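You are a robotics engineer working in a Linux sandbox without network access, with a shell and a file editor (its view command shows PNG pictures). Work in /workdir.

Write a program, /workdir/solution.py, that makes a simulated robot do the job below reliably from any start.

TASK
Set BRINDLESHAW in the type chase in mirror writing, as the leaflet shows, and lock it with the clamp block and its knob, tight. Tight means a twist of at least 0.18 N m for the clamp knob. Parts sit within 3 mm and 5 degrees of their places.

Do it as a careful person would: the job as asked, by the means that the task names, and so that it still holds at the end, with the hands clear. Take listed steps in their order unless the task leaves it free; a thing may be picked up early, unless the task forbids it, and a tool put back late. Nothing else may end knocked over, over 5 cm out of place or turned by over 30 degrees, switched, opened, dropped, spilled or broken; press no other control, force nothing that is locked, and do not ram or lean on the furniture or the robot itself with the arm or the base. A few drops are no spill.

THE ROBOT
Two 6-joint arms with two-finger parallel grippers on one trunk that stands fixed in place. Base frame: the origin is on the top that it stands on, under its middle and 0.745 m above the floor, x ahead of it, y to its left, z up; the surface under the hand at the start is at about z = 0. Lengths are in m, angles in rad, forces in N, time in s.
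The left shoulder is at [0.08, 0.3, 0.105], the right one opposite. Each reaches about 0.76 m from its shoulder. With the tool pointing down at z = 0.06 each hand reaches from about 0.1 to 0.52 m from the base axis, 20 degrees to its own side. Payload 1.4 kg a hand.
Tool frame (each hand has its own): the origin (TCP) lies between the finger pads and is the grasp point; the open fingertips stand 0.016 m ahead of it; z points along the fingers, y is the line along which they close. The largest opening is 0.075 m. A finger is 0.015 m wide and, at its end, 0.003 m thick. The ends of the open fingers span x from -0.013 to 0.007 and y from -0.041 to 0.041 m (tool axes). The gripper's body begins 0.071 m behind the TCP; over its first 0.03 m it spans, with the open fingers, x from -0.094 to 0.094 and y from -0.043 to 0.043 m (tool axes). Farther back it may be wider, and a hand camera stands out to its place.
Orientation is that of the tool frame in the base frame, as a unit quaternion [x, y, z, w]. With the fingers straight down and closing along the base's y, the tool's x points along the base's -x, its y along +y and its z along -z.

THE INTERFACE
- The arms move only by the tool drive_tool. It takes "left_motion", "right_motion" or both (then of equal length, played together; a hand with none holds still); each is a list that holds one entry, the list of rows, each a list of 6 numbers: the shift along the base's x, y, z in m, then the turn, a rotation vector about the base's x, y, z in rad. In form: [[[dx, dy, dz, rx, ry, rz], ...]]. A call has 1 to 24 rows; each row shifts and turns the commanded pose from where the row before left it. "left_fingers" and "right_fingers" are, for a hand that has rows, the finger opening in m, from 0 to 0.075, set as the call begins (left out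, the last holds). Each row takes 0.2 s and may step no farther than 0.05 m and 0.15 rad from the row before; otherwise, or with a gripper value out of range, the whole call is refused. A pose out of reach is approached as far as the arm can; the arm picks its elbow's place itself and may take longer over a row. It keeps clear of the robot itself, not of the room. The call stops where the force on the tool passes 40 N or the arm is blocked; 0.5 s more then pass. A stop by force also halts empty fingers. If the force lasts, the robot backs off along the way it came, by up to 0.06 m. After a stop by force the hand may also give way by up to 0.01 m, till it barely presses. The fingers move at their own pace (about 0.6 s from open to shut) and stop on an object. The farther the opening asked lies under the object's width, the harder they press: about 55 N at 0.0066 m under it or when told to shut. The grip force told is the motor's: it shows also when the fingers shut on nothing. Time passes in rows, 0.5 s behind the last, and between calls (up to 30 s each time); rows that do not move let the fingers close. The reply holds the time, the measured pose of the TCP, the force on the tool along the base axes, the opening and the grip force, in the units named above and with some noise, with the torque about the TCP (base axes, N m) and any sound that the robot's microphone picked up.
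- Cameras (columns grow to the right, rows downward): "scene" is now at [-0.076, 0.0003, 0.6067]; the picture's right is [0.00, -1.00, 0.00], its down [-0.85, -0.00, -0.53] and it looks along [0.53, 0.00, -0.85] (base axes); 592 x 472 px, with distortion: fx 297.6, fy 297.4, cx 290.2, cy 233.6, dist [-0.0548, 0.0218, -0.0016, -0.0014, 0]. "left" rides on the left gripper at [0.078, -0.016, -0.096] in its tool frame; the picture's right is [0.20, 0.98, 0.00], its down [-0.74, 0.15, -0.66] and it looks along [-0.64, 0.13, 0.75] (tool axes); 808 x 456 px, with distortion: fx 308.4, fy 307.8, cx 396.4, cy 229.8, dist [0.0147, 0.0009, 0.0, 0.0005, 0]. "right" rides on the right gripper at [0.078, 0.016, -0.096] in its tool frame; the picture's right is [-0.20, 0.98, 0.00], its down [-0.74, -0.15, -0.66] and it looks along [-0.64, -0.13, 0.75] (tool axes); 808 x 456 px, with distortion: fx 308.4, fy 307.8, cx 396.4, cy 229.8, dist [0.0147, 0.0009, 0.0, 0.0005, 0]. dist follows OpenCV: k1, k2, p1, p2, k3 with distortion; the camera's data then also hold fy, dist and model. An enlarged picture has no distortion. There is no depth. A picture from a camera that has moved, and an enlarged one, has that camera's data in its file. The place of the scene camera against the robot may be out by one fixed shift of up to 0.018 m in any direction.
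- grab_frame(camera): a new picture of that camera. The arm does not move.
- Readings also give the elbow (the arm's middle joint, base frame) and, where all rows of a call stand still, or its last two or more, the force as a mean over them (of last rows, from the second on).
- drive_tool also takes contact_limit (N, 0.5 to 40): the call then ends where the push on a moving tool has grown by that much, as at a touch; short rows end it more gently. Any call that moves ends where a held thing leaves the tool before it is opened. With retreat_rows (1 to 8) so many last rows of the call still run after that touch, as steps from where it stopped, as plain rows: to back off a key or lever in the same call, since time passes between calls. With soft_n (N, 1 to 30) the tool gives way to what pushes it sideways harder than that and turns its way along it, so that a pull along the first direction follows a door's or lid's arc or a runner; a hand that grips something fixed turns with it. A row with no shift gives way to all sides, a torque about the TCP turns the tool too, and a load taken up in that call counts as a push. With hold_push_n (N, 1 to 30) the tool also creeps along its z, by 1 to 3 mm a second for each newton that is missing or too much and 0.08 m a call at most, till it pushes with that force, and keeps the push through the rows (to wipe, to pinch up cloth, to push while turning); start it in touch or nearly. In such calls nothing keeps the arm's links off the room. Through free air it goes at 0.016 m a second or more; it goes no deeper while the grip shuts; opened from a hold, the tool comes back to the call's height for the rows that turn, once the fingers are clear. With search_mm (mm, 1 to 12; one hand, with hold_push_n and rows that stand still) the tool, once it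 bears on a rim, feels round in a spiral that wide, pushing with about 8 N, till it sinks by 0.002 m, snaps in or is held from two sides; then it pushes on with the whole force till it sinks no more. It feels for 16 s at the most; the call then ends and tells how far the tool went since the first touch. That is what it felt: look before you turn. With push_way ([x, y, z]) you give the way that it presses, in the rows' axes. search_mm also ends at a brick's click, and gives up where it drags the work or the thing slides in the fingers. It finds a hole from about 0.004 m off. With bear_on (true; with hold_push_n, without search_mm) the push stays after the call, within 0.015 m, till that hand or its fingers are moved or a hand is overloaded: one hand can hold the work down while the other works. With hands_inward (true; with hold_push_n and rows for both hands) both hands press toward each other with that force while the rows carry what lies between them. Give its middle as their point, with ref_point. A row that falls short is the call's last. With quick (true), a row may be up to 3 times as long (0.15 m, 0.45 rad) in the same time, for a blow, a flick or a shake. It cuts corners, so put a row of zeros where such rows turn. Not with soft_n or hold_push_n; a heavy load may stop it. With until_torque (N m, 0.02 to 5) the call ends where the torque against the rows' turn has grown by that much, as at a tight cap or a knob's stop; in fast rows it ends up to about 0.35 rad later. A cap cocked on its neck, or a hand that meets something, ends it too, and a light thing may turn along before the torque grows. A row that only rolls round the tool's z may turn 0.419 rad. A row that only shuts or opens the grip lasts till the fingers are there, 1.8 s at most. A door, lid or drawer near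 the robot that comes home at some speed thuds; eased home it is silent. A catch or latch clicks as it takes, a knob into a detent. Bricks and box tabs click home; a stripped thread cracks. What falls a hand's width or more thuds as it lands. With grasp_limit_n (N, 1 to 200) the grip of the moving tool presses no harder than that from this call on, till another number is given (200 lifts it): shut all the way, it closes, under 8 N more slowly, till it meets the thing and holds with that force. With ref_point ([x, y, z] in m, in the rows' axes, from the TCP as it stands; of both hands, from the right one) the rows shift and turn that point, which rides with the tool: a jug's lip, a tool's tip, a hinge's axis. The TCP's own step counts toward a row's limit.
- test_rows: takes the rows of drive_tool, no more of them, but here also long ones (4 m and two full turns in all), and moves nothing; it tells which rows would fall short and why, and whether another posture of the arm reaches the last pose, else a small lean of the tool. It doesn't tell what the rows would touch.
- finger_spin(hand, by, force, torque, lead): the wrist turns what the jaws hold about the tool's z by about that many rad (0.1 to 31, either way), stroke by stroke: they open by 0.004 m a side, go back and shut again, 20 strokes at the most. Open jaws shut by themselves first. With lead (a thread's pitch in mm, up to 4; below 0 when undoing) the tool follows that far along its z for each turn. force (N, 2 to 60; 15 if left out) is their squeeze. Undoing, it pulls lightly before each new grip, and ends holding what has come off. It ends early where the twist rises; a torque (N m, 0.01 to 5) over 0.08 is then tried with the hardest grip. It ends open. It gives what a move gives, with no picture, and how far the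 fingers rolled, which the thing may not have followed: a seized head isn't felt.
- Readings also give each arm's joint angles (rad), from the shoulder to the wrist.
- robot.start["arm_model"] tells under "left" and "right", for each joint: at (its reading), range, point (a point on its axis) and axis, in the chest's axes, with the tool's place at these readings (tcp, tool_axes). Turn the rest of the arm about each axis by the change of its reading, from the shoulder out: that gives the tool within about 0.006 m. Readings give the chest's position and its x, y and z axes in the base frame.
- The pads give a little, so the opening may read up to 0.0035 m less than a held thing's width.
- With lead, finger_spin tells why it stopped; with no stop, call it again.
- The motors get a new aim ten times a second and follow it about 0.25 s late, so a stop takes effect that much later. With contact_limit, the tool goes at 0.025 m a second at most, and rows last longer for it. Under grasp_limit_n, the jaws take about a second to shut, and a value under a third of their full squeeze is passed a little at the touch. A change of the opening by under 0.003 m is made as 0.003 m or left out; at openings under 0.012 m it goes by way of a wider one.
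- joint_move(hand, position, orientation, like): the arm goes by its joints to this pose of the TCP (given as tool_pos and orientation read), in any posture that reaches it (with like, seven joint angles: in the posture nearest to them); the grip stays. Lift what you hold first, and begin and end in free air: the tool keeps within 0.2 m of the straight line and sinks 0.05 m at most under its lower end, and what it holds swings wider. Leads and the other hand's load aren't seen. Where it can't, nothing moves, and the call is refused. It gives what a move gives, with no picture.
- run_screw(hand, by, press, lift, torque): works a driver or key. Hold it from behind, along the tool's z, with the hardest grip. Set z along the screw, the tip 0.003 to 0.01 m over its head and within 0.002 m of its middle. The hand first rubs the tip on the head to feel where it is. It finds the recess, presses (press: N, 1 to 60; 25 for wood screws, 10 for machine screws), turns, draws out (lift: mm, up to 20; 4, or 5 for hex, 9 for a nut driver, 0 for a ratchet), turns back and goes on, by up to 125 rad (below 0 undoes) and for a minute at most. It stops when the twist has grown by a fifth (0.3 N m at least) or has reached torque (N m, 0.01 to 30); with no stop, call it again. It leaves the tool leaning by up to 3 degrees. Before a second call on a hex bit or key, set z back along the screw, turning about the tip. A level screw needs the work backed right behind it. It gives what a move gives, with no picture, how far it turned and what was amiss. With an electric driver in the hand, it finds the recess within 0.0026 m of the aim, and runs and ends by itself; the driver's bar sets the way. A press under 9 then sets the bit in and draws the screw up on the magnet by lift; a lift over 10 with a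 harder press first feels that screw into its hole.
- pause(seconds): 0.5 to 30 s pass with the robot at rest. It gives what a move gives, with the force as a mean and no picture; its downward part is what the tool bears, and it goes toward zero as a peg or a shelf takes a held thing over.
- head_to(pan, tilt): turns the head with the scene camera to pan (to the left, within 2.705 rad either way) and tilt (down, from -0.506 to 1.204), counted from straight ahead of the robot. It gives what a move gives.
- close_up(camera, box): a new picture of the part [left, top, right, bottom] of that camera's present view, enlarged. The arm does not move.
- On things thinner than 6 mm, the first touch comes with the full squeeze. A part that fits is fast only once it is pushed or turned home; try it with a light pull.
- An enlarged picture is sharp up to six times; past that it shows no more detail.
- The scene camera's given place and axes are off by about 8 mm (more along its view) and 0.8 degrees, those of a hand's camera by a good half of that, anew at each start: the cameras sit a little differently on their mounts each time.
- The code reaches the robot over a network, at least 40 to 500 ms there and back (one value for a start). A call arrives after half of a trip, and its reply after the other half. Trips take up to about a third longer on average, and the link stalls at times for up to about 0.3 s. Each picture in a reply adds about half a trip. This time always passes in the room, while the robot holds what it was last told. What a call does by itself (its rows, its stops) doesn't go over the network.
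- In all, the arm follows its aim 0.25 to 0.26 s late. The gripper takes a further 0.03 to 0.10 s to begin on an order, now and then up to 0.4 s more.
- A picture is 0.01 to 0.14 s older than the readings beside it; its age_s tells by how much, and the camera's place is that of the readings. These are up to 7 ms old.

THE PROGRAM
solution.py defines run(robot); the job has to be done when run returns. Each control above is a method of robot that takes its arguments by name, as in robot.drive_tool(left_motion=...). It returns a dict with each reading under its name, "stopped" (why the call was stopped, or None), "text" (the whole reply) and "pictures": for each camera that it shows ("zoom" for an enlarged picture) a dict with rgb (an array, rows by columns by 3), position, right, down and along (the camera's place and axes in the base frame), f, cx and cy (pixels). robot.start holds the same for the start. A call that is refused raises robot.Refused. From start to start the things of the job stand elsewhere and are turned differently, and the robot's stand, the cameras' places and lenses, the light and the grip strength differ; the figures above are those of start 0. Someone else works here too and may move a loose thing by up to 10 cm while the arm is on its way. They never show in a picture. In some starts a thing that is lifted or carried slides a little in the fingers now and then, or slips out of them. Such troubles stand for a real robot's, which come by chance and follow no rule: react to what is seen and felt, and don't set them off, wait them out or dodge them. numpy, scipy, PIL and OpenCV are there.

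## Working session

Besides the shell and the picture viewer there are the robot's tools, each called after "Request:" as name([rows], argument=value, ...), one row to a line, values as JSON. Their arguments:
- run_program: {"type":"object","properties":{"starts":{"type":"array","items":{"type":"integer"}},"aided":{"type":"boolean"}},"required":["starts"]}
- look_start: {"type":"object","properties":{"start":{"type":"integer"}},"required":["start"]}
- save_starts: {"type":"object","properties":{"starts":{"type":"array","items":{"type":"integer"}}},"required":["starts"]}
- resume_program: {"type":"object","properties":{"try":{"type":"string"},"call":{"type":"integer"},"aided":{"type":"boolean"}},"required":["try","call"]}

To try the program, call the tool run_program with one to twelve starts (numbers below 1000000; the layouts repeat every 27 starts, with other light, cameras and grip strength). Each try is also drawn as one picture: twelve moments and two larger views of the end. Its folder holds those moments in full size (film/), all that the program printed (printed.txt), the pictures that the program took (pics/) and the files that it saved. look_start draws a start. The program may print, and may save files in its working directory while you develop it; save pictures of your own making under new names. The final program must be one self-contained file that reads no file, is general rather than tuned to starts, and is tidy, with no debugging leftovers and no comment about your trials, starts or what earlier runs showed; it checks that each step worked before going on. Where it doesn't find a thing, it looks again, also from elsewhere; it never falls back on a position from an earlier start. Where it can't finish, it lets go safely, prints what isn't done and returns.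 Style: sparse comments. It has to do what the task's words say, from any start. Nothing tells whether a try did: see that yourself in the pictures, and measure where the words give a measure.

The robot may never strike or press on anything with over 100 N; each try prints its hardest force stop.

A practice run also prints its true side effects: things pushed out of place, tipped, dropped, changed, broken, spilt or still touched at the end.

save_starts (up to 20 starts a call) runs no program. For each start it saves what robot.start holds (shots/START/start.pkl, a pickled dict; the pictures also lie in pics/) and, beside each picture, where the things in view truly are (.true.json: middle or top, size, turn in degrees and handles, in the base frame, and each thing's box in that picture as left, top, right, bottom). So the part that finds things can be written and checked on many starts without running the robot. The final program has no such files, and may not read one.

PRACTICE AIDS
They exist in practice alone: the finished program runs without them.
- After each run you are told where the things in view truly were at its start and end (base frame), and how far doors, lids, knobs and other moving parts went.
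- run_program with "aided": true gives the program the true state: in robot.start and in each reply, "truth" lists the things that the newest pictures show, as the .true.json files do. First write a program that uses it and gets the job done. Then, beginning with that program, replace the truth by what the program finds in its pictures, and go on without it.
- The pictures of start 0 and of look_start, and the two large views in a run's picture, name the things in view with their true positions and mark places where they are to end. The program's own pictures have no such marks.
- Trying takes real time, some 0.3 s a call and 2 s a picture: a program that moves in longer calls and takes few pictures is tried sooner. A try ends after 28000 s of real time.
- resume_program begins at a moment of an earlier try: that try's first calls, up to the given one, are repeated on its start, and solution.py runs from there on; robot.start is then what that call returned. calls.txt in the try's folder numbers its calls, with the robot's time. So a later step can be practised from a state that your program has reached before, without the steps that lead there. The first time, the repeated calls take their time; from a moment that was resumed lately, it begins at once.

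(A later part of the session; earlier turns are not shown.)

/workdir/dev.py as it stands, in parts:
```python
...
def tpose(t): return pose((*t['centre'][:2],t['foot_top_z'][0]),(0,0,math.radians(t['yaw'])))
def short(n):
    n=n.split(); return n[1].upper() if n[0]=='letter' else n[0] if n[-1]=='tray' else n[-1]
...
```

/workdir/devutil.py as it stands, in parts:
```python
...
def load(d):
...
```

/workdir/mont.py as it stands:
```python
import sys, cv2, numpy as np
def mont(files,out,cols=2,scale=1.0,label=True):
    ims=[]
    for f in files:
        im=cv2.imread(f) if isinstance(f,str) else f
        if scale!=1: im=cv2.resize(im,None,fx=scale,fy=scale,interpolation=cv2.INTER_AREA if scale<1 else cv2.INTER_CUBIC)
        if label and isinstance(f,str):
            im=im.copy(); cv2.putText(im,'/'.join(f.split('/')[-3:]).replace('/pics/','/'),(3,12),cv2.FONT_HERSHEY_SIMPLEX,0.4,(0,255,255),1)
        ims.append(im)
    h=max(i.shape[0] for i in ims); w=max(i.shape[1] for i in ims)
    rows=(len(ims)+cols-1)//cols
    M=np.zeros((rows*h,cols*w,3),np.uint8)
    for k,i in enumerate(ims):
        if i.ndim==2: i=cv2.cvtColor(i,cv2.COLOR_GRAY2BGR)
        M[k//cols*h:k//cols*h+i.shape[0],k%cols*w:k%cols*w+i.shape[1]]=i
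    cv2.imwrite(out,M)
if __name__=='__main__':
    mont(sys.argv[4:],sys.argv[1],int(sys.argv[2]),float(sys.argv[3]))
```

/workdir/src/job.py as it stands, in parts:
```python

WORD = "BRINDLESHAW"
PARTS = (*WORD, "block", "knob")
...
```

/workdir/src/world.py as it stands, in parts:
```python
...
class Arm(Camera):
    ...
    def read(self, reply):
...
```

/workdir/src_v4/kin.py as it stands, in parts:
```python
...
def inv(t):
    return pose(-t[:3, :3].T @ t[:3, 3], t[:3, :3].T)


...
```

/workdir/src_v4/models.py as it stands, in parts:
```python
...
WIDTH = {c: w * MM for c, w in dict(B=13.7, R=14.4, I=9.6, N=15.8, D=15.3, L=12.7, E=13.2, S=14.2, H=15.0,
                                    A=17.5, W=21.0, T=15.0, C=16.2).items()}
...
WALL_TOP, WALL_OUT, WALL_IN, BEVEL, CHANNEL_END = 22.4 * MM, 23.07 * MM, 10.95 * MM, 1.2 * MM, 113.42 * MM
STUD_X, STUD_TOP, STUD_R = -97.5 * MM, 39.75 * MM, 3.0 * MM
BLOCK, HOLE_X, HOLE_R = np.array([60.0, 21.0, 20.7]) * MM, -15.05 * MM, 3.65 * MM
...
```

```bash
cd /workdir && awk '$1>=335 && $1<=356' runs/019_start6/notes.txt | cut -c1-130; ls runs/019_start6 | grep -E "fit_035[0-9]|fit_1280|fit_1538"; awk '$1>=1270 && $1<=1281' runs/019_start6/notes.txt | cut -c1-130;  awk '$1>=1528 && $1<=1539' runs/019_start6/notes.txt | cut -c1-130
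```

```text
336 held I 1 0.77 42 [-0.2 -0.0  0.9 -0.1  1.4  0.1]
336 follow chase 0.74 0.6 257 [ 0.8  0.1  0.2 -0.0  0.1 -0.1]
336    truth chase [ 7.1 -5.1 -0.1 -0.4] 
336 IN CHASE [-1.5 -0.3  1.8] [ 0.5  0.3 -1.0]
336 slide 1.5 5.8 [-0.3  1.8] [ 0.5  0.3 -1.0]
337 slide 0.3 6.6 [-0.0  1.8] [ 1.6 -2.5  2.2]
340 held I 1 0.76 44 [-0.5  0.0  0.0 -0.0  1.3 -0.1]
340 follow chase 0.71 0.48 252 [-0.4  0.4  0.2  0.2  0.1 -0.1]
340    truth chase [ 7.1 -5.1 -0.1 -0.4] 
340 IN CHASE [-1.8 -0.2  1.7] [-0.6  1.4 -0.2]
340 slide 1.8 6.6 [-0.2  1.7] [-0.6  1.4 -0.2]
341 slide 0.3 7.4 [-0.2  1.8] [ 2.0 -0.8  2.9]
344 held I 1 0.78 44 [-0.7  0.1  0.4  0.1  2.1 -0.0]
344 follow chase 0.71 0.49 248 [-0.5  0.1  0.2  0.1 -0.0  0.1]
344    truth chase [ 7.1 -5.1 -0.1 -0.4] 
344 IN CHASE [-1.9  0.0  2.2] [-1.9  3.7 -1.4]
344 slide 1.9 7.4 [0.0 2.2] [-1.9  3.7 -1.4]
345 slide 0.4 8.2 [0.2 2.3] [ 2.4 -0.7  3.8]
348 held I 1 0.8 51 [-0.4 -0.5 -0.6 -1.0  0.7 -0.1]
348 follow chase 0.74 0.57 243 [ 0.0  0.4  0.2  0.2  0.0 -0.0]
348    truth chase [ 7.1 -5.1 -0.1 -0.4] 
348 IN CHASE [-2.3 -0.2  1.6] [ 1.1 -0.3 -1.0]
348 slide 2.3 8.2 [-0.2  1.6] [ 1.1 -0.3 -1.0]
355 follow chase 0.76 0.59 502 [-1.4 -0.3  0.3  0.1 -0.1 -0.0]
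355    truth chase [ 7.1 -5.1 -0.1 -0.4] 
355 follow I 0.49 0.47 71 [ 2.5  0.6  1.8  0.6 -0.0  0.7]
355 TROUBLE I is not seen in the chase
fit_0355_I_0.jpg
fit_0355_chase_0.jpg
fit_0355_chase_1.jpg
fit_1280_L_0.jpg
fit_1280_chase_0.jpg
fit_1280_chase_1.jpg
fit_1538_H_0.jpg
fit_1538_chase_0.jpg
fit_1538_chase_1.jpg
1270 held L 1 0.74 35 [-0.6  0.1 -0.2  0.0  1.1  0.0]
1270 follow chase 0.81 0.0 189 [ 0.4 -0.7  0.2 -0.5 -0.2 -0.0]
1270 SIDES ONLY 0.81
1270    truth chase [ 8.8 -6.6  0.1 -0.9] 
1270 IN CHASE [-1.1  0.3 -0.5] [-0.6  0.5 -0.9]
1270 slide 1.3 1.8 [ 0.3 -0.5] [-0.6  0.5 -0.9]
1271 slide -0.1 2.6 [ 0.8 -0.7] [-2.4 -2.5 -0.1]
1274 held L 1 0.74 35 [-0.3  0.0 -0.2  0.0  0.6  0.0]
1274 follow chase 0.8 0.0 184 [ 0.3  0.4 -0.1 -0.3 -0.2 -0.2]
1274 SIDES ONLY 0.8
1274    truth chase [ 8.8 -6.5  0.1 -0.9] 
1274 IN CHASE [-0.2  0.2 -0.8] [0.6 1.1 0.1]
1274 slide 0.4 2.6 [ 0.2 -0.8] [0.6 1.1 0.1]
1280 follow chase 0.79 0.73 555 [ 0.3  0.7  0.7  0.3 -0.1  0.1]
1280    truth chase [ 8.8 -6.5  0.1 -0.9] 
1280 follow L 0.47 0.37 64 [ 0.4  0.0  0.0 -0.1  0.2 -0.4]
1280 TROUBLE L is not seen in the chase
1528 slide 1.0 8.2 [0.1 0.5] [ 1.5 -0.5 -1.2]
1531 held H 1 0.75 61 [-0.3 -0.1 -0.3 -0.0  0.3  0.1]
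1531 follow chase 0.74 0.72 230 [-0.0  0.1 -0.0 -0.0 -0.0  0.2]
1531    truth chase [ 9.1 -6.2 -0.2 -0.7] 
1531 IN CHASE [-2.7 -0.7 -0.3] [-1.6  2.4 -2.2]
1531 slide 3.2 8.2 [-0.7 -0.3] [-1.6  2.4 -2.2]
1538 follow chase 0.76 0.71 480 [-1.3 -0.6 -0.1  0.1  0.1 -0.0]
1538    truth chase [ 9.1 -6.2 -0.2 -0.7] 
1538 follow H 0.48 0.51 92 [ 3.0  1.6 -0.0 -0.1  0.3 -0.3]
1538 TROUBLE H is not seen in the chase
```

```bash
cd /workdir && d=runs/019_start6 && python3 mont.py v/a.png 2 1 $d/fit_0355_I_0.jpg $d/fit_0355_chase_1.jpg $d/fit_1280_L_0.jpg $d/fit_1538_H_0.jpg $d/fit_0344_I_0.jpg $d/fit_1531_H_0.jpg; awk '$1>=320 && $1<=336' $d/notes.txt | grep -v truth| cut -c1-130;  awk '$1>=1500 && $1<=1531' $d/notes.txt | grep -v truth| cut -c1-130
```

```text
320 held I 1 0.81 75 [-0.0  0.0 -0.3 -0.1 -0.2  0.0]
320 follow chase 0.76 0.67 276 [ 1.0 -0.0  0.2  0.0 -0.2 -0.0]
320 IN CHASE [-7.7 -0.1 16.3] [ 0.7  0.1 -0.4]
321 slide 6.9 1.0 [0.3 3.6] [1.5 0.0 0.8]
322 slide 1.1 1.8 [-0.2  1.0] [ 0.0  1.4 -0.4]
323 slide -0.5 2.6 [0.1 2.1] [0.5 0.4 0.3]
326 held I 1 0.73 43 [-0.4  0.1  1.1  0.2  2.1  0.1]
326 follow chase 0.73 0.62 267 [ 0.8  0.4  0.6  0.1 -0.1  0.1]
326 IN CHASE [-1.4 -0.3  1.9] [ 1.2 -4.1  0.4]
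326 slide 1.4 2.6 [-0.3  1.9] [ 1.2 -4.1  0.4]
327 slide 2.1 3.4 [0.6 1.2] [ 0.7 -1.2  0.7]
328 slide -0.1 4.2 [-0.1  1.0] [ 1.2 -1.0 -0.3]
331 held I 1 0.74 44 [-0.3  0.0  0.9 -0.1  1.5  0.0]
331 follow chase 0.77 0.68 260 [ 0.0  0.2  0.3 -0.0  0.1  0.1]
331 IN CHASE [-1.4 -0.3  1.2] [-0.3  1.0 -1.7]
331 slide 1.4 4.2 [-0.3  1.2] [-0.3  1.0 -1.7]
332 slide 1.9 5.0 [1.0 1.4] [ 1.4 -2.0 -0.4]
333 slide -0.3 5.8 [-0.1  0.7] [0.5 1.7 1.8]
336 held I 1 0.77 42 [-0.2 -0.0  0.9 -0.1  1.4  0.1]
336 follow chase 0.74 0.6 257 [ 0.8  0.1  0.2 -0.0  0.1 -0.1]
336 IN CHASE [-1.5 -0.3  1.8] [ 0.5  0.3 -1.0]
336 slide 1.5 5.8 [-0.3  1.8] [ 0.5  0.3 -1.0]
1500 settle [ 0.1  0.9 -0.4] [ 1.5  5.7 -8.0  6.9  0.9 -1.4]
1501 settle [-0.9 -0.2  1.7] [-0.9  7.8 -6.0  3.9  3.3 -1.6]
1503 held H 1 0.88 81 [-0.0  0.0 -0.1  0.1 -0.1  0.0]
1503 follow chase 0.78 0.76 283 [-0.1  0.1  0.0  0.0 -0.1  0.1]
1503 IN CHASE [-4.9 -0.3 16.7] [ 0.4 -0.1  0.5]
1504 slide 7.0 1.0 [0.6 0.8] [0.2 0.1 0.7]
1505 slide 1.6 1.8 [-0.1  1.4] [-0.9  3.5 -1.3]
1506 slide 0.8 2.6 [0.2 0.0] [-0.2  3.1 -0.1]
1509 held H 1 0.74 65 [-0.6  0.1  0.2  0.3  1.6  0.1]
1509 follow chase 0.74 0.7 235 [-0.3  0.6  0.6  0.1 -0.1  0.1]
1509 IN CHASE [-2.3 -0.1  0.2] [-1.5  1.9 -0.5]
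1509 slide 2.8 2.6 [-0.1  0.2] [-1.5  1.9 -0.5]
1510 slide 0.8 3.4 [0.4 0.9] [ 0.3 -1.3 -0.2]
1513 held H 1 0.75 65 [-0.2  0.0 -0.2  0.1  0.1 -0.0]
1513 follow chase 0.72 0.48 234 [-0.8  0.6  0.1 -0.1  0.0  0.2]
1513 IN CHASE [-1.1  0.3  0.5] [ 0.8 -1.3  0.2]
1513 slide 1.6 3.4 [0.3 0.5] [ 0.8 -1.3  0.2]
1514 slide 0.4 4.2 [0.6 0.8] [ 0.3 -1.4  0.2]
1517 held H 1 0.76 65 [-0.3 -0.1 -0.4 -0.1  0.2 -0.1]
1517 follow chase 0.74 0.67 217 [-0.1  0.2  0.2 -0.0 -0.1  0.1]
1517 IN CHASE [-0.9  0.3  0.2] [ 0.8 -2.2 -0.2]
1517 slide 1.4 4.2 [0.3 0.2] [ 0.8 -2.2 -0.2]
1518 slide -0.5 5.0 [ 0.0 -0.2] [ 1.0 -2.1  0.6]
1521 held H 1 0.73 51 [-1.1 -0.3 -1.4 -0.1  0.4  0.0]
1521 follow chase 0.76 0.73 225 [ 0.4 -0.3 -0.3 -0.0 -0.1 -0.0]
1521 IN CHASE [-1.8 -0.6 -1.2] [ 0.0  1.2 -1.4]
1521 slide 2.3 5.0 [-0.6 -1.2] [ 0.0  1.2 -1.4]
1522 slide 0.8 5.8 [-0.3 -0.6] [-0.7  3.3 -1.6]
1525 held H 1 0.75 61 [-0.5 -0.1 -0.3 -0.1  1.0  0.0]
1525 follow chase 0.76 0.76 234 [ 0.1 -0.2  0.0 -0.0 -0.1 -0.0]
1525 IN CHASE [-2.1 -0.2  1.6] [-1.6  3.3 -1.8]
1525 slide 2.7 5.8 [-0.2  1.6] [-1.6  3.3 -1.8]
1526 slide 1.7 6.6 [0.6 1.3] [ 2.5 -3.5  0.3]
1527 slide 1.1 7.4 [0.3 0.9] [ 2.4 -1.3  1.1]
1528 slide 1.0 8.2 [0.1 0.5] [ 1.5 -0.5 -1.2]
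1531 held H 1 0.75 61 [-0.3 -0.1 -0.3 -0.0  0.3  0.1]
1531 follow chase 0.74 0.72 230 [-0.0  0.1 -0.0 -0.0 -0.0  0.2]
1531 IN CHASE [-2.7 -0.7 -0.3] [-1.6  2.4 -2.2]
1531 slide 3.2 8.2 [-0.7 -0.3] [-1.6  2.4 -2.2]
```

View /workdir/v/a.png

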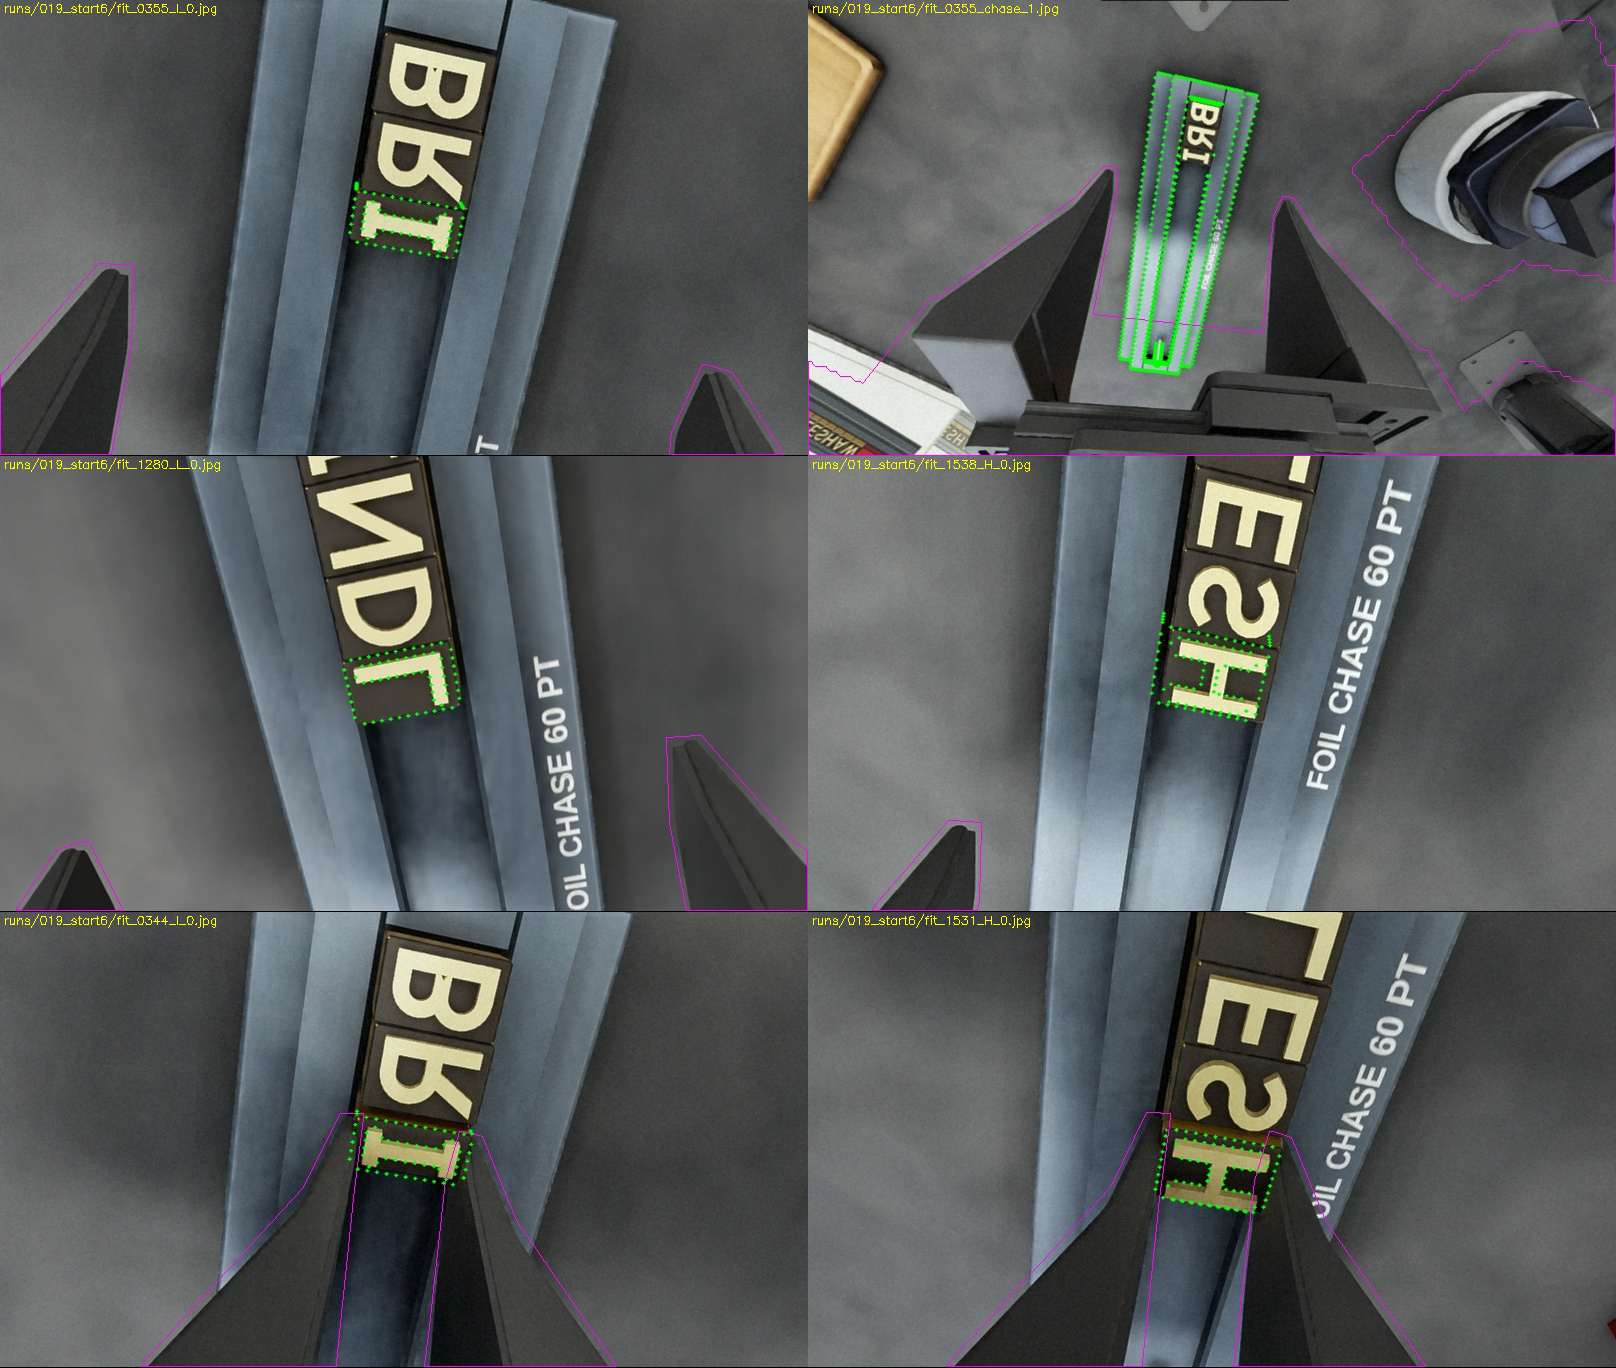

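```bash
cd /workdir && cat > an38.py <<'E'
import sys
exec(open('dev.py').read())
WORD="BRINDLESHAW"
def flush(name):
    if name in('block','knob'): return STUD_X-HOLE_X*(name=='block')
    k=WORD.index(name); return CHANNEL_END-sum(WIDTH[c] for c in WORD[:k])-WIDTH[name]/2
d,a,b=sys.argv[1],int(sys.argv[2]),int(sys.argv[3]); names=sys.argv[4].split(',')
last=None
for n,name,args,r in load(d):
    tr={short(t['name']):t for t in r.get('truth') or []}
    if 'chase' in tr: C=tpose(tr['chase'])
    if a<=n<=b and names[-1] in tr:
        s=''
        for p in names:
            if p in tr:
                t=inv(C)@tpose(tr[p]); s+=f" {p}: lag {(flush(p)-t[0,3])*1e3:.1f} y {t[1,3]*1e3:.1f} z {tr[p]['foot_top_z'][0]*1e3:.1f}..{tr[p]['foot_top_z'][1]*1e3:.1f} yaw {math.degrees(math.atan2(t[1,0],t[0,0])):.0f} |"
        if s!=last: print(n,name[:5],s)
        last=s
E
python3 an38.py runs/019_start6 318 356 B,R,I; python3 an38.py runs/019_start6 1500 1539 B,S,H;  python3 an38.py runs/019_start6 1700 1950 W,block | head -40
```

```text
318 drive  B: lag -0.0 y 0.4 z 12.0..35.0 yaw -1 | R: lag 0.1 y -0.4 z 12.0..35.0 yaw -1 | I: lag 7.5 y 0.1 z 29.0..53.0 yaw 0 |
320 grab_  B: lag -0.0 y 0.4 z 12.0..35.0 yaw -1 | R: lag 0.1 y -0.4 z 12.0..35.0 yaw -1 | I: lag 7.5 y 0.1 z 29.0..52.0 yaw 0 |
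321 drive  B: lag -0.0 y 0.4 z 12.0..35.0 yaw -1 | R: lag 0.1 y -0.4 z 12.0..35.0 yaw -1 | I: lag 7.5 y 0.1 z 17.0..40.0 yaw 0 |
322 drive  B: lag -0.0 y 0.4 z 12.0..35.0 yaw -1 | R: lag 0.1 y -0.4 z 12.0..35.0 yaw -1 | I: lag 1.7 y -0.4 z 14.0..37.0 yaw 0 |
323 drive  B: lag -0.0 y 0.4 z 12.0..35.0 yaw 0 | R: lag 0.1 y -0.4 z 12.0..35.0 yaw 0 | I: lag 0.3 y -0.2 z 15.0..38.0 yaw 0 |
324 drive  B: lag -0.0 y 0.4 z 12.0..35.0 yaw 0 | R: lag 0.1 y -0.4 z 12.0..35.0 yaw 0 | I: lag 0.3 y -0.2 z 14.0..37.0 yaw 0 |
327 drive  B: lag -0.0 y 0.4 z 12.0..35.0 yaw 0 | R: lag 0.1 y -0.4 z 12.0..35.0 yaw 0 | I: lag 0.3 y -0.2 z 13.0..37.0 yaw 0 |
328 drive  B: lag -0.0 y 0.4 z 12.0..35.0 yaw 0 | R: lag 0.1 y -0.4 z 12.0..35.0 yaw 0 | I: lag 0.3 y -0.2 z 13.0..36.0 yaw 0 |
329 drive  B: lag -0.0 y 0.4 z 12.0..35.0 yaw 0 | R: lag 0.1 y -0.4 z 12.0..35.0 yaw 0 | I: lag 0.3 y -0.2 z 12.0..36.0 yaw 0 |
331 grab_  B: lag -0.0 y 0.4 z 12.0..35.0 yaw 0 | R: lag 0.1 y -0.4 z 12.0..35.0 yaw 0 | I: lag 0.3 y -0.2 z 13.0..36.0 yaw 0 |
332 drive  B: lag -0.0 y 0.4 z 12.0..35.0 yaw 0 | R: lag 0.1 y -0.4 z 12.0..35.0 yaw 0 | I: lag 0.3 y -0.2 z 12.0..36.0 yaw 0 |
337 drive  B: lag -0.0 y 0.4 z 12.0..35.0 yaw 0 | R: lag 0.1 y -0.4 z 12.0..35.0 yaw 0 | I: lag 1.1 y 0.4 z 12.0..36.0 yaw 1 |
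351 drive  B: lag -0.0 y 0.4 z 12.0..35.0 yaw 0 | R: lag 0.1 y -0.4 z 12.0..35.0 yaw 0 | I: lag 0.3 y -0.2 z 12.0..35.0 yaw 0 |
1500 drive  B: lag -0.0 y 0.4 z 12.0..35.0 yaw 0 | S: lag 0.8 y -0.4 z 12.0..35.0 yaw 0 | H: lag 7.6 y -1.0 z 27.0..50.0 yaw 1 |
1501 drive  B: lag -0.0 y 0.4 z 12.0..35.0 yaw 0 | S: lag 0.8 y -0.4 z 12.0..35.0 yaw 0 | H: lag 7.0 y -0.2 z 29.0..52.0 yaw 0 |
1502 close  B: lag -0.0 y 0.4 z 12.0..35.0 yaw 0 | S: lag 0.8 y -0.4 z 12.0..35.0 yaw 0 | H: lag 6.2 y -0.7 z 29.0..52.0 yaw 0 |
1504 drive  B: lag -0.0 y 0.4 z 12.0..35.0 yaw 0 | S: lag 0.8 y -0.4 z 12.0..35.0 yaw 0 | H: lag 7.8 y 0.4 z 13.0..36.0 yaw 0 |
1505 drive  B: lag -0.0 y 0.4 z 12.0..35.0 yaw 0 | S: lag 0.8 y -0.4 z 12.0..35.0 yaw 0 | H: lag 2.8 y 0.5 z 13.0..37.0 yaw 0 |
1506 drive  B: lag -0.0 y 0.4 z 12.0..35.0 yaw 0 | S: lag 0.8 y -0.4 z 12.0..35.0 yaw 0 | H: lag 2.0 y -0.1 z 12.0..36.0 yaw 0 |
1510 drive  B: lag -0.0 y 0.4 z 12.0..35.0 yaw 0 | S: lag 0.8 y -0.4 z 12.0..35.0 yaw 0 | H: lag 0.6 y 0.1 z 13.0..36.0 yaw 0 |
1518 drive  B: lag -0.0 y 0.4 z 12.0..35.0 yaw 0 | S: lag 0.8 y -0.4 z 12.0..35.0 yaw 0 | H: lag 0.6 y 0.1 z 12.0..36.0 yaw 1 |
1519 drive  B: lag -0.0 y 0.4 z 12.0..35.0 yaw 0 | S: lag 0.8 y -0.4 z 12.0..35.0 yaw 0 | H: lag 0.6 y 0.1 z 13.0..36.0 yaw 1 |
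1522 drive  B: lag -0.0 y 0.4 z 12.0..35.0 yaw 0 | S: lag 0.8 y -0.4 z 12.0..35.0 yaw 0 | H: lag 0.6 y 0.1 z 13.0..37.0 yaw 1 |
1523 drive  B: lag -0.0 y 0.4 z 12.0..35.0 yaw 0 | S: lag 0.8 y -0.4 z 12.0..35.0 yaw 0 | H: lag 0.6 y 0.1 z 15.0..39.0 yaw 0 |
1524 close  B: lag -0.0 y 0.4 z 12.0..35.0 yaw 0 | S: lag 0.8 y -0.4 z 12.0..35.0 yaw 0 | H: lag 0.6 y 0.1 z 16.0..39.0 yaw 0 |
1526 drive  B: lag -0.0 y 0.4 z 12.0..35.0 yaw 0 | S: lag 0.8 y -0.4 z 12.0..35.0 yaw 0 | H: lag 0.6 y 0.1 z 15.0..39.0 yaw 0 |
1527 drive  B: lag -0.0 y 0.4 z 12.0..35.0 yaw 0 | S: lag 0.8 y -0.4 z 12.0..35.0 yaw 0 | H: lag 0.6 y 0.1 z 14.0..38.0 yaw 1 |
1528 drive  B: lag -0.0 y 0.4 z 12.0..35.0 yaw 0 | S: lag 0.2 y 0.4 z 12.0..35.0 yaw 0 | H: lag 0.6 y 0.1 z 14.0..38.0 yaw 1 |
1529 drive  B: lag -0.0 y 0.4 z 12.0..35.0 yaw 0 | S: lag 0.8 y -0.4 z 12.0..35.0 yaw 0 | H: lag 0.6 y 0.1 z 14.0..38.0 yaw 0 |
1532 drive  B: lag -0.0 y 0.4 z 12.0..35.0 yaw 0 | S: lag 0.2 y 0.4 z 12.0..35.0 yaw 0 | H: lag 0.6 y 0.1 z 13.0..37.0 yaw 1 |
1533 drive  B: lag -0.0 y 0.4 z 12.0..35.0 yaw 0 | S: lag 0.8 y -0.4 z 12.0..35.0 yaw 0 | H: lag 0.6 y 0.1 z 13.0..37.0 yaw 1 |
1534 drive  B: lag -0.0 y 0.4 z 12.0..35.0 yaw 0 | S: lag 0.8 y -0.4 z 12.0..35.0 yaw 0 | H: lag 0.6 y 0.1 z 12.0..35.0 yaw 0 |
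1700 drive  W: lag 0.9 y 0.2 z 12.0..36.0 yaw -1 | block: lag -19.9 y -161.0 z 0.0..21.0 yaw -116 |
1702 drive  W: lag 0.1 y -0.4 z 13.0..37.0 yaw -1 | block: lag -19.9 y -161.0 z 0.0..21.0 yaw -116 |
1705 drive  W: lag 0.1 y -0.4 z 14.0..37.0 yaw -1 | block: lag -19.9 y -161.0 z 0.0..21.0 yaw -116 |
1706 drive  W: lag 0.1 y -0.4 z 14.0..38.0 yaw -1 | block: lag -19.9 y -161.0 z 0.0..21.0 yaw -116 |
1710 drive  W: lag 0.9 y 0.2 z 15.0..39.0 yaw -1 | block: lag -19.1 y -160.4 z 0.0..21.0 yaw -116 |
1713 drive  W: lag 0.9 y 0.2 z 15.0..40.0 yaw -1 | block: lag -19.1 y -160.4 z 0.0..21.0 yaw -116 |
1714 drive  W: lag 0.9 y 0.2 z 15.0..39.0 yaw -1 | block: lag -19.1 y -160.4 z 0.0..21.0 yaw -116 |
1715 drive  W: lag 1.7 y 0.8 z 15.0..40.0 yaw -1 | block: lag -19.1 y -160.4 z 0.0..21.0 yaw -116 |
1716 drive  W: lag 1.7 y 0.8 z 12.0..35.0 yaw -1 | block: lag -19.1 y -160.4 z 0.0..21.0 yaw -116 |
1736 drive  W: lag 1.7 y 0.8 z 12.0..35.0 yaw -1 | block: lag -18.3 y -159.8 z 0.0..21.0 yaw -116 |
1737 drive  W: lag 1.7 y 0.8 z 12.0..35.0 yaw -1 | block: lag -18.5 y -161.2 z 52.0..74.0 yaw -116 |
1738 close  W: lag 1.7 y 0.8 z 12.0..35.0 yaw -1 | block: lag -18.5 y -161.2 z 53.0..74.0 yaw -116 |
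1739 drive  W: lag 1.7 y 0.8 z 12.0..35.0 yaw -1 | block: lag -10.9 y -18.5 z 48.0..70.0 yaw -12 |
1740 drive  W: lag 1.7 y 0.8 z 12.0..35.0 yaw -1 | block: lag 0.8 y 1.1 z 50.0..72.0 yaw -1 |
1744 drive  W: lag 1.7 y 0.8 z 12.0..35.0 yaw -1 | block: lag 5.8 y 1.1 z 38.0..61.0 yaw 0 |
1745 drive  W: lag 1.7 y 0.8 z 12.0..35.0 yaw -1 | block: lag 5.8 y 1.1 z 39.0..61.0 yaw 0 |
1746 drive  W: lag 1.7 y 0.8 z 12.0..35.0 yaw -1 | block: lag 5.8 y 1.1 z 39.0..61.0 yaw -1 |
1747 close  W: lag 1.7 y 0.8 z 12.0..35.0 yaw -1 | block: lag 5.0 y 0.5 z 39.0..61.0 yaw -1 |
1749 drive  W: lag 1.7 y 0.8 z 12.0..35.0 yaw -1 | block: lag 2.8 y 0.1 z 39.0..61.0 yaw 0 |
1750 drive  W: lag 1.7 y 0.8 z 12.0..35.0 yaw -1 | block: lag 1.1 y -1.1 z 40.0..62.0 yaw 0 |
1751 drive  W: lag 1.7 y 0.8 z 12.0..35.0 yaw -1 | block: lag 3.6 y 0.7 z 39.0..61.0 yaw -1 |
1754 drive  W: lag 1.7 y 0.8 z 12.0..35.0 yaw -1 | block: lag 2.8 y 0.1 z 40.0..62.0 yaw -1 |
1755 drive  W: lag 1.7 y 0.8 z 12.0..35.0 yaw -1 | block: lag -0.0 y 0.5 z 38.0..60.0 yaw -1 |
1756 drive  W: lag 1.7 y 0.8 z 12.0..35.0 yaw -1 | block: lag 2.5 y -1.3 z 39.0..61.0 yaw 0 |
1759 drive  W: lag 1.7 y 0.8 z 12.0..35.0 yaw -1 | block: lag 2.8 y 0.1 z 39.0..61.0 yaw -1 |
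1760 drive  W: lag 1.7 y 0.8 z 12.0..35.0 yaw -1 | block: lag 1.6 y 1.7 z 39.0..61.0 yaw 0 |
1761 drive  W: lag 1.7 y 0.8 z 12.0..35.0 yaw -1 | block: lag 2.8 y 0.1 z 39.0..61.0 yaw -1 |
1765 drive  W: lag 1.7 y 0.8 z 12.0..35.0 yaw -1 | block: lag 2.3 y -2.7 z 42.0..64.0 yaw -1 |
1766 drive  W: lag 1.7 y 0.8 z 12.0..35.0 yaw -1 | block: lag 3.6 y 0.7 z 39.0..61.0 yaw -1 |
1767 drive  W: lag 1.7 y 0.8 z 12.0..35.0 yaw -1 | block: lag 2.2 y 0.9 z 39.0..61.0 yaw 0 |
1769 grab_  W: lag 1.7 y 0.8 z 12.0..35.0 yaw -1 | block: lag 1.4 y 0.3 z 39.0..61.0 yaw 0 |
1770 drive  W: lag 1.7 y 0.8 z 12.0..35.0 yaw -1 | block: lag 2.8 y 0.1 z 39.0..61.0 yaw 0 |
1771 drive  W: lag 1.7 y 0.8 z 12.0..35.0 yaw -1 | block: lag 2.2 y 0.9 z 39.0..61.0 yaw -1 |
1773 grab_  W: lag 2.3 y -0.0 z 12.0..35.0 yaw -1 | block: lag 2.8 y 0.1 z 39.0..61.0 yaw -1 |
1774 drive  W: lag 2.3 y -0.0 z 12.0..35.0 yaw -1 | block: lag 2.5 y -1.3 z 39.0..61.0 yaw -1 |
1775 drive  W: lag 2.3 y -0.0 z 12.0..35.0 yaw -1 | block: lag 3.3 y -0.7 z 39.0..61.0 yaw -1 |
1776 drive  W: lag 2.3 y -0.0 z 12.0..35.0 yaw -1 | block: lag 2.0 y -0.5 z 39.0..61.0 yaw -1 |
1779 drive  W: lag 2.3 y -0.0 z 12.0..35.0 yaw -1 | block: lag 2.8 y 0.1 z 39.0..61.0 yaw 0 |
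1783 drive  W: lag 2.3 y -0.0 z 12.0..35.0 yaw -1 | block: lag 3.5 y -4.3 z 40.0..62.0 yaw -1 |
1784 drive  W: lag 2.3 y -0.0 z 12.0..35.0 yaw -1 | block: lag 2.5 y -1.3 z 39.0..61.0 yaw -1 |
```

```bash
cd /workdir && d=runs/019_start6; awk '$1>=1720 && $1<=1842' $d/notes.txt | grep -v "truth\|settle"| cut -c1-130 | head -90; ls $d | grep -E "fit_17[5-9]" | head -30
```

```text
1720 follow chase 0.73 0.7 498 [-2.7  1.5  0.6  0.3  0.4 -0.3]
1720 follow W 0.67 0.66 97 [ 2.9  0.6  0.8 -0.2  0.2 -0.6]
1720 misjudged 0.4
1720 SET W [-0.2 -0.1  0.6  0.5  0.2 -1.3]
1720 direct block left 0.0 [3.1 0.0 0.0]
1720 route right 0 27 0.025
1722 route left 0 31 0.025
1725 follow block 0.7 0.49 108 [-2.1  1.8  5.2 -0.1  0.1 -0.0]
1728 follow block 0.9 0.85 94 [-2.6  0.1 -1.6  0.2  0.4 -0.2]
1731 follow block 0.92 0.92 91 [-1.0 -0.0 -0.3  0.2  0.2 -0.0]
1734 follow block 0.9 0.94 90 [-0.2 -0.2  0.0  0.1  0.1 -0.0]
1735 at grasp [-1.1  0.8 -0.3  0.1  0.0  0.1]
1736 gripped 0.0202 55.7
1738 held block 1 0.77 75 [ 0.8  0.3  1.8 -0.3 -1.1  0.7]
1738 grip low, front 9.9 21.9
1738 route left 0 26 0.025
1742 follow chase 0.85 0.97 177 [-3.9 -0.5 -2.7 -0.4 -0.1  0.4]
1743 held block 1 0.77 74 [-0.3 -0.2 -0.3 -0.7  0.3  0.1]
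1743 grip low, front 10.2 21.8
1748 held block 1 0.75 75 [ 0.2  0.0  0.2  0.1 -0.1  0.0]
1748 follow chase 0.8 0.99 170 [ 1.5 -0.6 -0.5 -0.1 -0.3 -0.3]
1748 IN CHASE [-3.1  0.5 30.1] [-0.7  0.0  1.6]
1753 held block 1 0.75 75 [ 0.2  0.0  0.2 -0.0 -0.1  0.0]
1753 follow chase 0.78 0.98 170 [-0.2 -0.1 -0.7 -0.1 -0.1  0.0]
1753 IN CHASE [-0.9 -0.3 30.3] [-1.7  2.7 -0.8]
1758 held block 1 0.76 75 [ 0.2 -0.1  0.2 -0.4 -0.1 -0.0]
1758 follow chase 0.78 0.98 182 [-0.1 -0.1 -0.5 -0.0 -0.1 -0.0]
1758 IN CHASE [-0.3 -1.7 30.4] [-1.5  3.9  0.6]
1763 held block 1 0.77 75 [-0.1  0.1 -0.1  0.2  0.1  0.0]
1763 follow chase 0.77 0.97 173 [-0.1  0.4 -0.2  0.0 -0.1  0.1]
1763 IN CHASE [-0.0 -0.7 30.3] [ 0.9 -0.2  3.3]
1769 held block 1 0.76 75 [-0.0 -0.0 -0.0 -0.1  0.0 -0.0]
1769 follow chase 0.75 0.98 165 [-0.2 -0.0 -0.5 -0.0 -0.1  0.0]
1769 IN CHASE [ 0.6 -0.0 30.7] [ 0.7  0.2 -0.4]
1773 held block 1 0.75 75 [ 0.1  0.2  0.1  0.4 -0.0  0.0]
1773 follow chase 0.76 0.95 160 [-0.1 -0.1 -0.2 -0.1 -0.1 -0.0]
1773 IN CHASE [ 0.0  0.8 30.4] [1.4 1.2 3.2]
1778 held block 1 0.74 75 [ 0.3  0.0  0.2 -0.1 -0.2 -0.0]
1778 follow chase 0.77 0.99 171 [-0.1 -0.0 -0.7 -0.2 -0.0  0.0]
1778 IN CHASE [ 1.1 -0.2 30.7] [-0.7  1.4  2.0]
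1781 held block 1 0.74 75 [-0.4 -0.0 -0.3  0.1  0.3  0.0]
1781 follow chase 0.79 0.98 163 [-0.3 -0.3 -0.2 -0.1  0.0 -0.1]
1781 IN CHASE [-0.3  0.3 30.5] [-1.5  2.3  0.9]
1788 held block 1 0.73 75 [-0.1 -0.0 -0.0 -0.1  0.1  0.0]
1788 follow chase 0.78 0.98 180 [-0.3 -0.2 -0.5 -0.2 -0.0 -0.1]
1788 IN CHASE [-0.1 -0.9 30.3] [ 1.0 -1.0  1.2]
1793 held block 1 0.75 75 [-0.1 -0.1 -0.1 -0.2  0.1 -0.0]
1793 follow chase 0.75 0.99 175 [ 0.0  0.0 -0.3 -0.1 -0.1  0.0]
1793 IN CHASE [ 0.3 -0.6 30.4] [-0.7  0.7  2.1]
1798 held block 1 0.73 75 [ 0.1  0.0  0.1  0.1 -0.1 -0.0]
1798 follow chase 0.77 0.98 161 [ 0.1 -0.2 -0.2 -0.0 -0.0 -0.1]
1798 IN CHASE [-0.2  1.0 30.4] [0.7 0.8 1.7]
1801 held block 1 0.75 75 [-0.1  0.0 -0.1  0.0  0.0 -0.0]
1801 follow chase 0.79 0.98 168 [-0.5  0.1 -0.3 -0.1  0.0  0.1]
1801 IN CHASE [ 0.4 -0.3 30.4] [ 0.3 -0.3  1.2]
1808 held block 1 0.76 75 [ 0.2 -0.1  0.2 -0.3 -0.1  0.0]
1808 follow chase 0.76 0.99 172 [-0.3 -0.3 -0.4 -0.1 -0.0  0.0]
1808 IN CHASE [ 0.3 -0.6 30.5] [0.8 0.8 2.6]
1813 held block 1 0.76 75 [-0.2  0.0 -0.2  0.1  0.2 -0.0]
1813 follow chase 0.78 0.97 164 [ 0.3  0.3 -0.4 -0.1 -0.1  0.0]
1813 IN CHASE [-0.1  0.2 30.3] [0.1 0.6 2.1]
1819 held block 1 0.75 75 [ 0.1  0.0  0.1  0.0 -0.1  0.0]
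1819 follow chase 0.77 0.99 167 [-0.2  0.1 -0.1  0.1 -0.1 -0.1]
1819 IN CHASE [ 0.6 -0.0 31.0] [-0.2  0.6 -0.1]
1824 held block 1 0.75 75 [ 0.1  0.0  0.2  0.1 -0.0  0.0]
1824 follow chase 0.75 0.98 161 [ 0.1 -0.1 -0.3 -0.1 -0.2  0.1]
1824 IN CHASE [ 1.2  0.8 30.7] [ 0.0 -0.2 -0.2]
1829 held block 1 0.74 75 [ 0.1 -0.1  0.1 -0.3 -0.1 -0.0]
1829 follow chase 0.76 0.98 174 [-0.4 -0.2 -0.4 -0.1 -0.0 -0.0]
1829 IN CHASE [ 0.7 -0.9 30.6] [-0.8  2.9  1.3]
1834 held block 1 0.75 75 [-0.1 -0.0 -0.1  0.0  0.1 -0.0]
1834 follow chase 0.78 0.99 160 [-0.0  0.2 -0.3 -0.0 -0.1  0.0]
1834 IN CHASE [ 0.4  1.2 30.5] [ 2.0 -1.6  4.5]
1839 held block 1 0.74 75 [-0.2  0.0 -0.2  0.1  0.2  0.1]
1839 follow chase 0.77 0.98 162 [-0.0  0.0 -0.0 -0.0 -0.0 -0.0]
1839 IN CHASE [ 0.2  0.5 30.4] [1.8 0.0 3.5]
1841 TROUBLE the block does not go over the stud
fit_1753_block_0.jpg
fit_1753_chase_0.jpg
fit_1753_chase_1.jpg
fit_1758_block_0.jpg
fit_1758_chase_0.jpg
fit_1758_chase_1.jpg
fit_1763_block_0.jpg
fit_1763_chase_0.jpg
fit_1763_chase_1.jpg
fit_1769_block_0.jpg
fit_1769_chase_0.jpg
fit_1769_chase_1.jpg
fit_1773_block_0.jpg
fit_1773_chase_0.jpg
fit_1773_chase_1.jpg
fit_1778_block_0.jpg
fit_1778_chase_0.jpg
fit_1778_chase_1.jpg
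fit_1781_block_0.jpg
fit_1781_chase_0.jpg
fit_1781_chase_1.jpg
fit_1788_block_0.jpg
fit_1788_chase_0.jpg
fit_1788_chase_1.jpg
fit_1793_block_0.jpg
fit_1793_chase_0.jpg
fit_1793_chase_1.jpg
fit_1798_block_0.jpg
fit_1798_chase_0.jpg
fit_1798_chase_1.jpg
```

```bash
cd /workdir && d=runs/019_start6 && python3 mont.py v/a.png 2 1 $d/fit_1781_block_0.jpg $d/fit_1781_chase_0.jpg $d/fit_1781_chase_1.jpg $d/fit_1734_block_0.jpg; for s in 1 5; do grep -E "IN CHASE" runs/019_start$s/notes.txt | awk '$0 ~ / (29|30|31)\.[0-9]\]/' | head -5; done; python3 an38.py runs/019_start1 530 546 W,block;  python3 an38.py runs/019_start5 500 520 W,block
```

```text
537 IN CHASE [-0.6  0.4 29.3] [ 0.7 -0.1  0.4]
509 IN CHASE [-1.1 -1.5 31.3] [-0.2  0.4  0.1]
512 IN CHASE [-0.6 -0.4 29.9] [ 0.0  0.4 -0.5]
517 IN CHASE [-0.6  0.3 30.3] [ 1.9  1.5 -0.5]
530 close  W: lag 1.5 y -0.3 z 12.0..35.0 yaw 1 | block: lag 2.6 y -0.5 z 52.0..74.0 yaw 1 |
533 drive  W: lag 1.5 y -0.3 z 12.0..35.0 yaw 1 | block: lag 1.6 y -0.5 z 41.0..63.0 yaw 0 |
534 drive  W: lag 1.5 y -0.3 z 12.0..35.0 yaw 1 | block: lag 1.6 y -0.5 z 39.0..61.0 yaw 0 |
535 drive  W: lag 1.5 y -0.3 z 12.0..35.0 yaw 1 | block: lag 0.6 y -0.6 z 40.0..62.0 yaw 0 |
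539 drive  W: lag 1.5 y -0.3 z 12.0..35.0 yaw 1 | block: lag -0.4 y -0.6 z 42.0..65.0 yaw 0 |
541 grab_  W: lag 1.5 y -0.3 z 12.0..35.0 yaw 1 | block: lag -0.4 y -0.6 z 42.0..64.0 yaw 0 |
542 drive  W: lag 1.5 y -0.3 z 12.0..35.0 yaw 1 | block: lag -0.4 y -0.6 z 29.0..51.0 yaw 0 |
543 drive  W: lag 1.5 y -0.3 z 12.0..35.0 yaw 1 | block: lag -0.4 y -0.6 z 12.0..34.0 yaw 0 |
545 drive  W: lag 1.5 y -0.3 z 12.0..35.0 yaw 1 | block: lag -0.4 y -0.6 z 12.0..33.0 yaw 0 |
500 close  W: lag 1.8 y -0.0 z 12.0..35.0 yaw -0 | block: lag -11.1 y 168.9 z 49.0..71.0 yaw 71 |
501 drive  W: lag 1.8 y -0.0 z 12.0..35.0 yaw -0 | block: lag 2.4 y 1.5 z 52.0..75.0 yaw -1 |
505 drive  W: lag 1.8 y -0.0 z 12.0..35.0 yaw -0 | block: lag 1.0 y -1.4 z 40.0..62.0 yaw 1 |
506 drive  W: lag 1.8 y -0.0 z 12.0..35.0 yaw -0 | block: lag 1.7 y 0.8 z 41.0..63.0 yaw -0 |
507 drive  W: lag 1.8 y -0.0 z 12.0..35.0 yaw -0 | block: lag 1.0 y -1.4 z 42.0..64.0 yaw -0 |
510 drive  W: lag 1.8 y -0.0 z 12.0..35.0 yaw -0 | block: lag -0.4 y 0.0 z 40.0..63.0 yaw -0 |
513 drive  W: lag 1.8 y -0.0 z 12.0..35.0 yaw -0 | block: lag -0.4 y 1.4 z 41.0..62.0 yaw -0 |
514 drive  W: lag 1.8 y -0.0 z 12.0..35.0 yaw -0 | block: lag -0.4 y 0.0 z 41.0..63.0 yaw -0 |
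515 drive  W: lag 1.8 y -0.0 z 12.0..35.0 yaw -0 | block: lag 0.3 y 0.7 z 41.0..63.0 yaw -0 |
518 drive  W: lag 1.8 y -0.0 z 12.0..35.0 yaw -0 | block: lag -1.1 y 0.7 z 30.0..52.0 yaw -0 |
519 drive  W: lag 1.8 y -0.0 z 12.0..35.0 yaw -0 | block: lag -1.1 y -0.7 z 12.0..34.0 yaw -0 |
```

View /workdir/v/a.png

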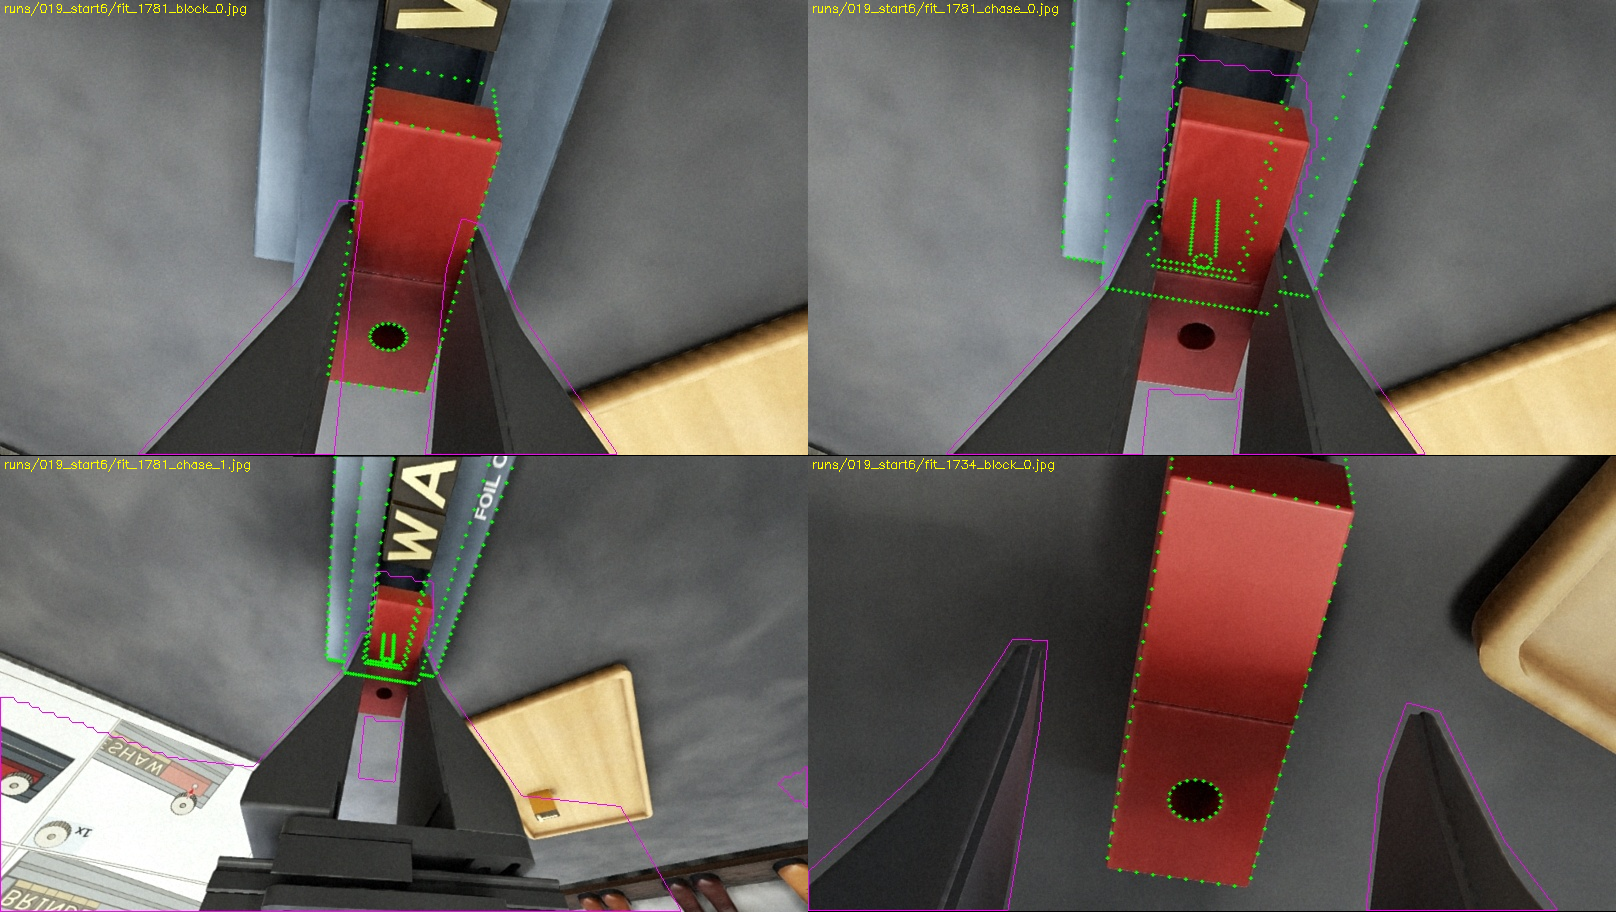

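```bash
cd /workdir && ls runs/019_start1 | grep block | tr '\n' ' '; ls runs/019_start5 | grep block | tr '\n' ' '; ls runs/019_start6 | grep block | head -14 | tr '\n' ' '; a=runs/019_start1; b=runs/019_start5; d=runs/019_start6; python3 mont.py v/a.png 2 1 $a/fit_0537_block_0.jpg $b/fit_0512_block_0.jpg $d/fit_1725_block_0.jpg $d/fit_1738_block_0.jpg $d/fit_1743_block_0.jpg $b/fit_0500_block_0.jpg
```

```text
fit_0007_block_0.jpg fit_0007_block_1.jpg fit_0037_block_0.jpg fit_0037_block_1.jpg fit_0520_block_0.jpg fit_0523_block_0.jpg fit_0527_block_0.jpg fit_0532_block_0.jpg fit_0537_block_0.jpg fit_0541_block_0.jpg fit_0549_block_0.jpg fit_0007_block_0.jpg fit_0007_block_1.jpg fit_0032_block_0.jpg fit_0032_block_1.jpg fit_0037_block_0.jpg fit_0037_block_1.jpg fit_0055_block_0.jpg fit_0055_block_1.jpg fit_0487_block_0.jpg fit_0490_block_0.jpg fit_0493_block_0.jpg fit_0496_block_0.jpg fit_0500_block_0.jpg fit_0504_block_0.jpg fit_0509_block_0.jpg fit_0512_block_0.jpg fit_0517_block_0.jpg fit_0525_block_0.jpg fit_0007_block_0.jpg fit_0007_block_1.jpg fit_0034_block_0.jpg fit_0034_block_1.jpg fit_0050_block_0.jpg fit_0050_block_1.jpg fit_1725_block_0.jpg fit_1728_block_0.jpg fit_1731_block_0.jpg fit_1734_block_0.jpg fit_1738_block_0.jpg fit_1743_block_0.jpg fit_1748_block_0.jpg fit_1753_block_0.jpg 
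```

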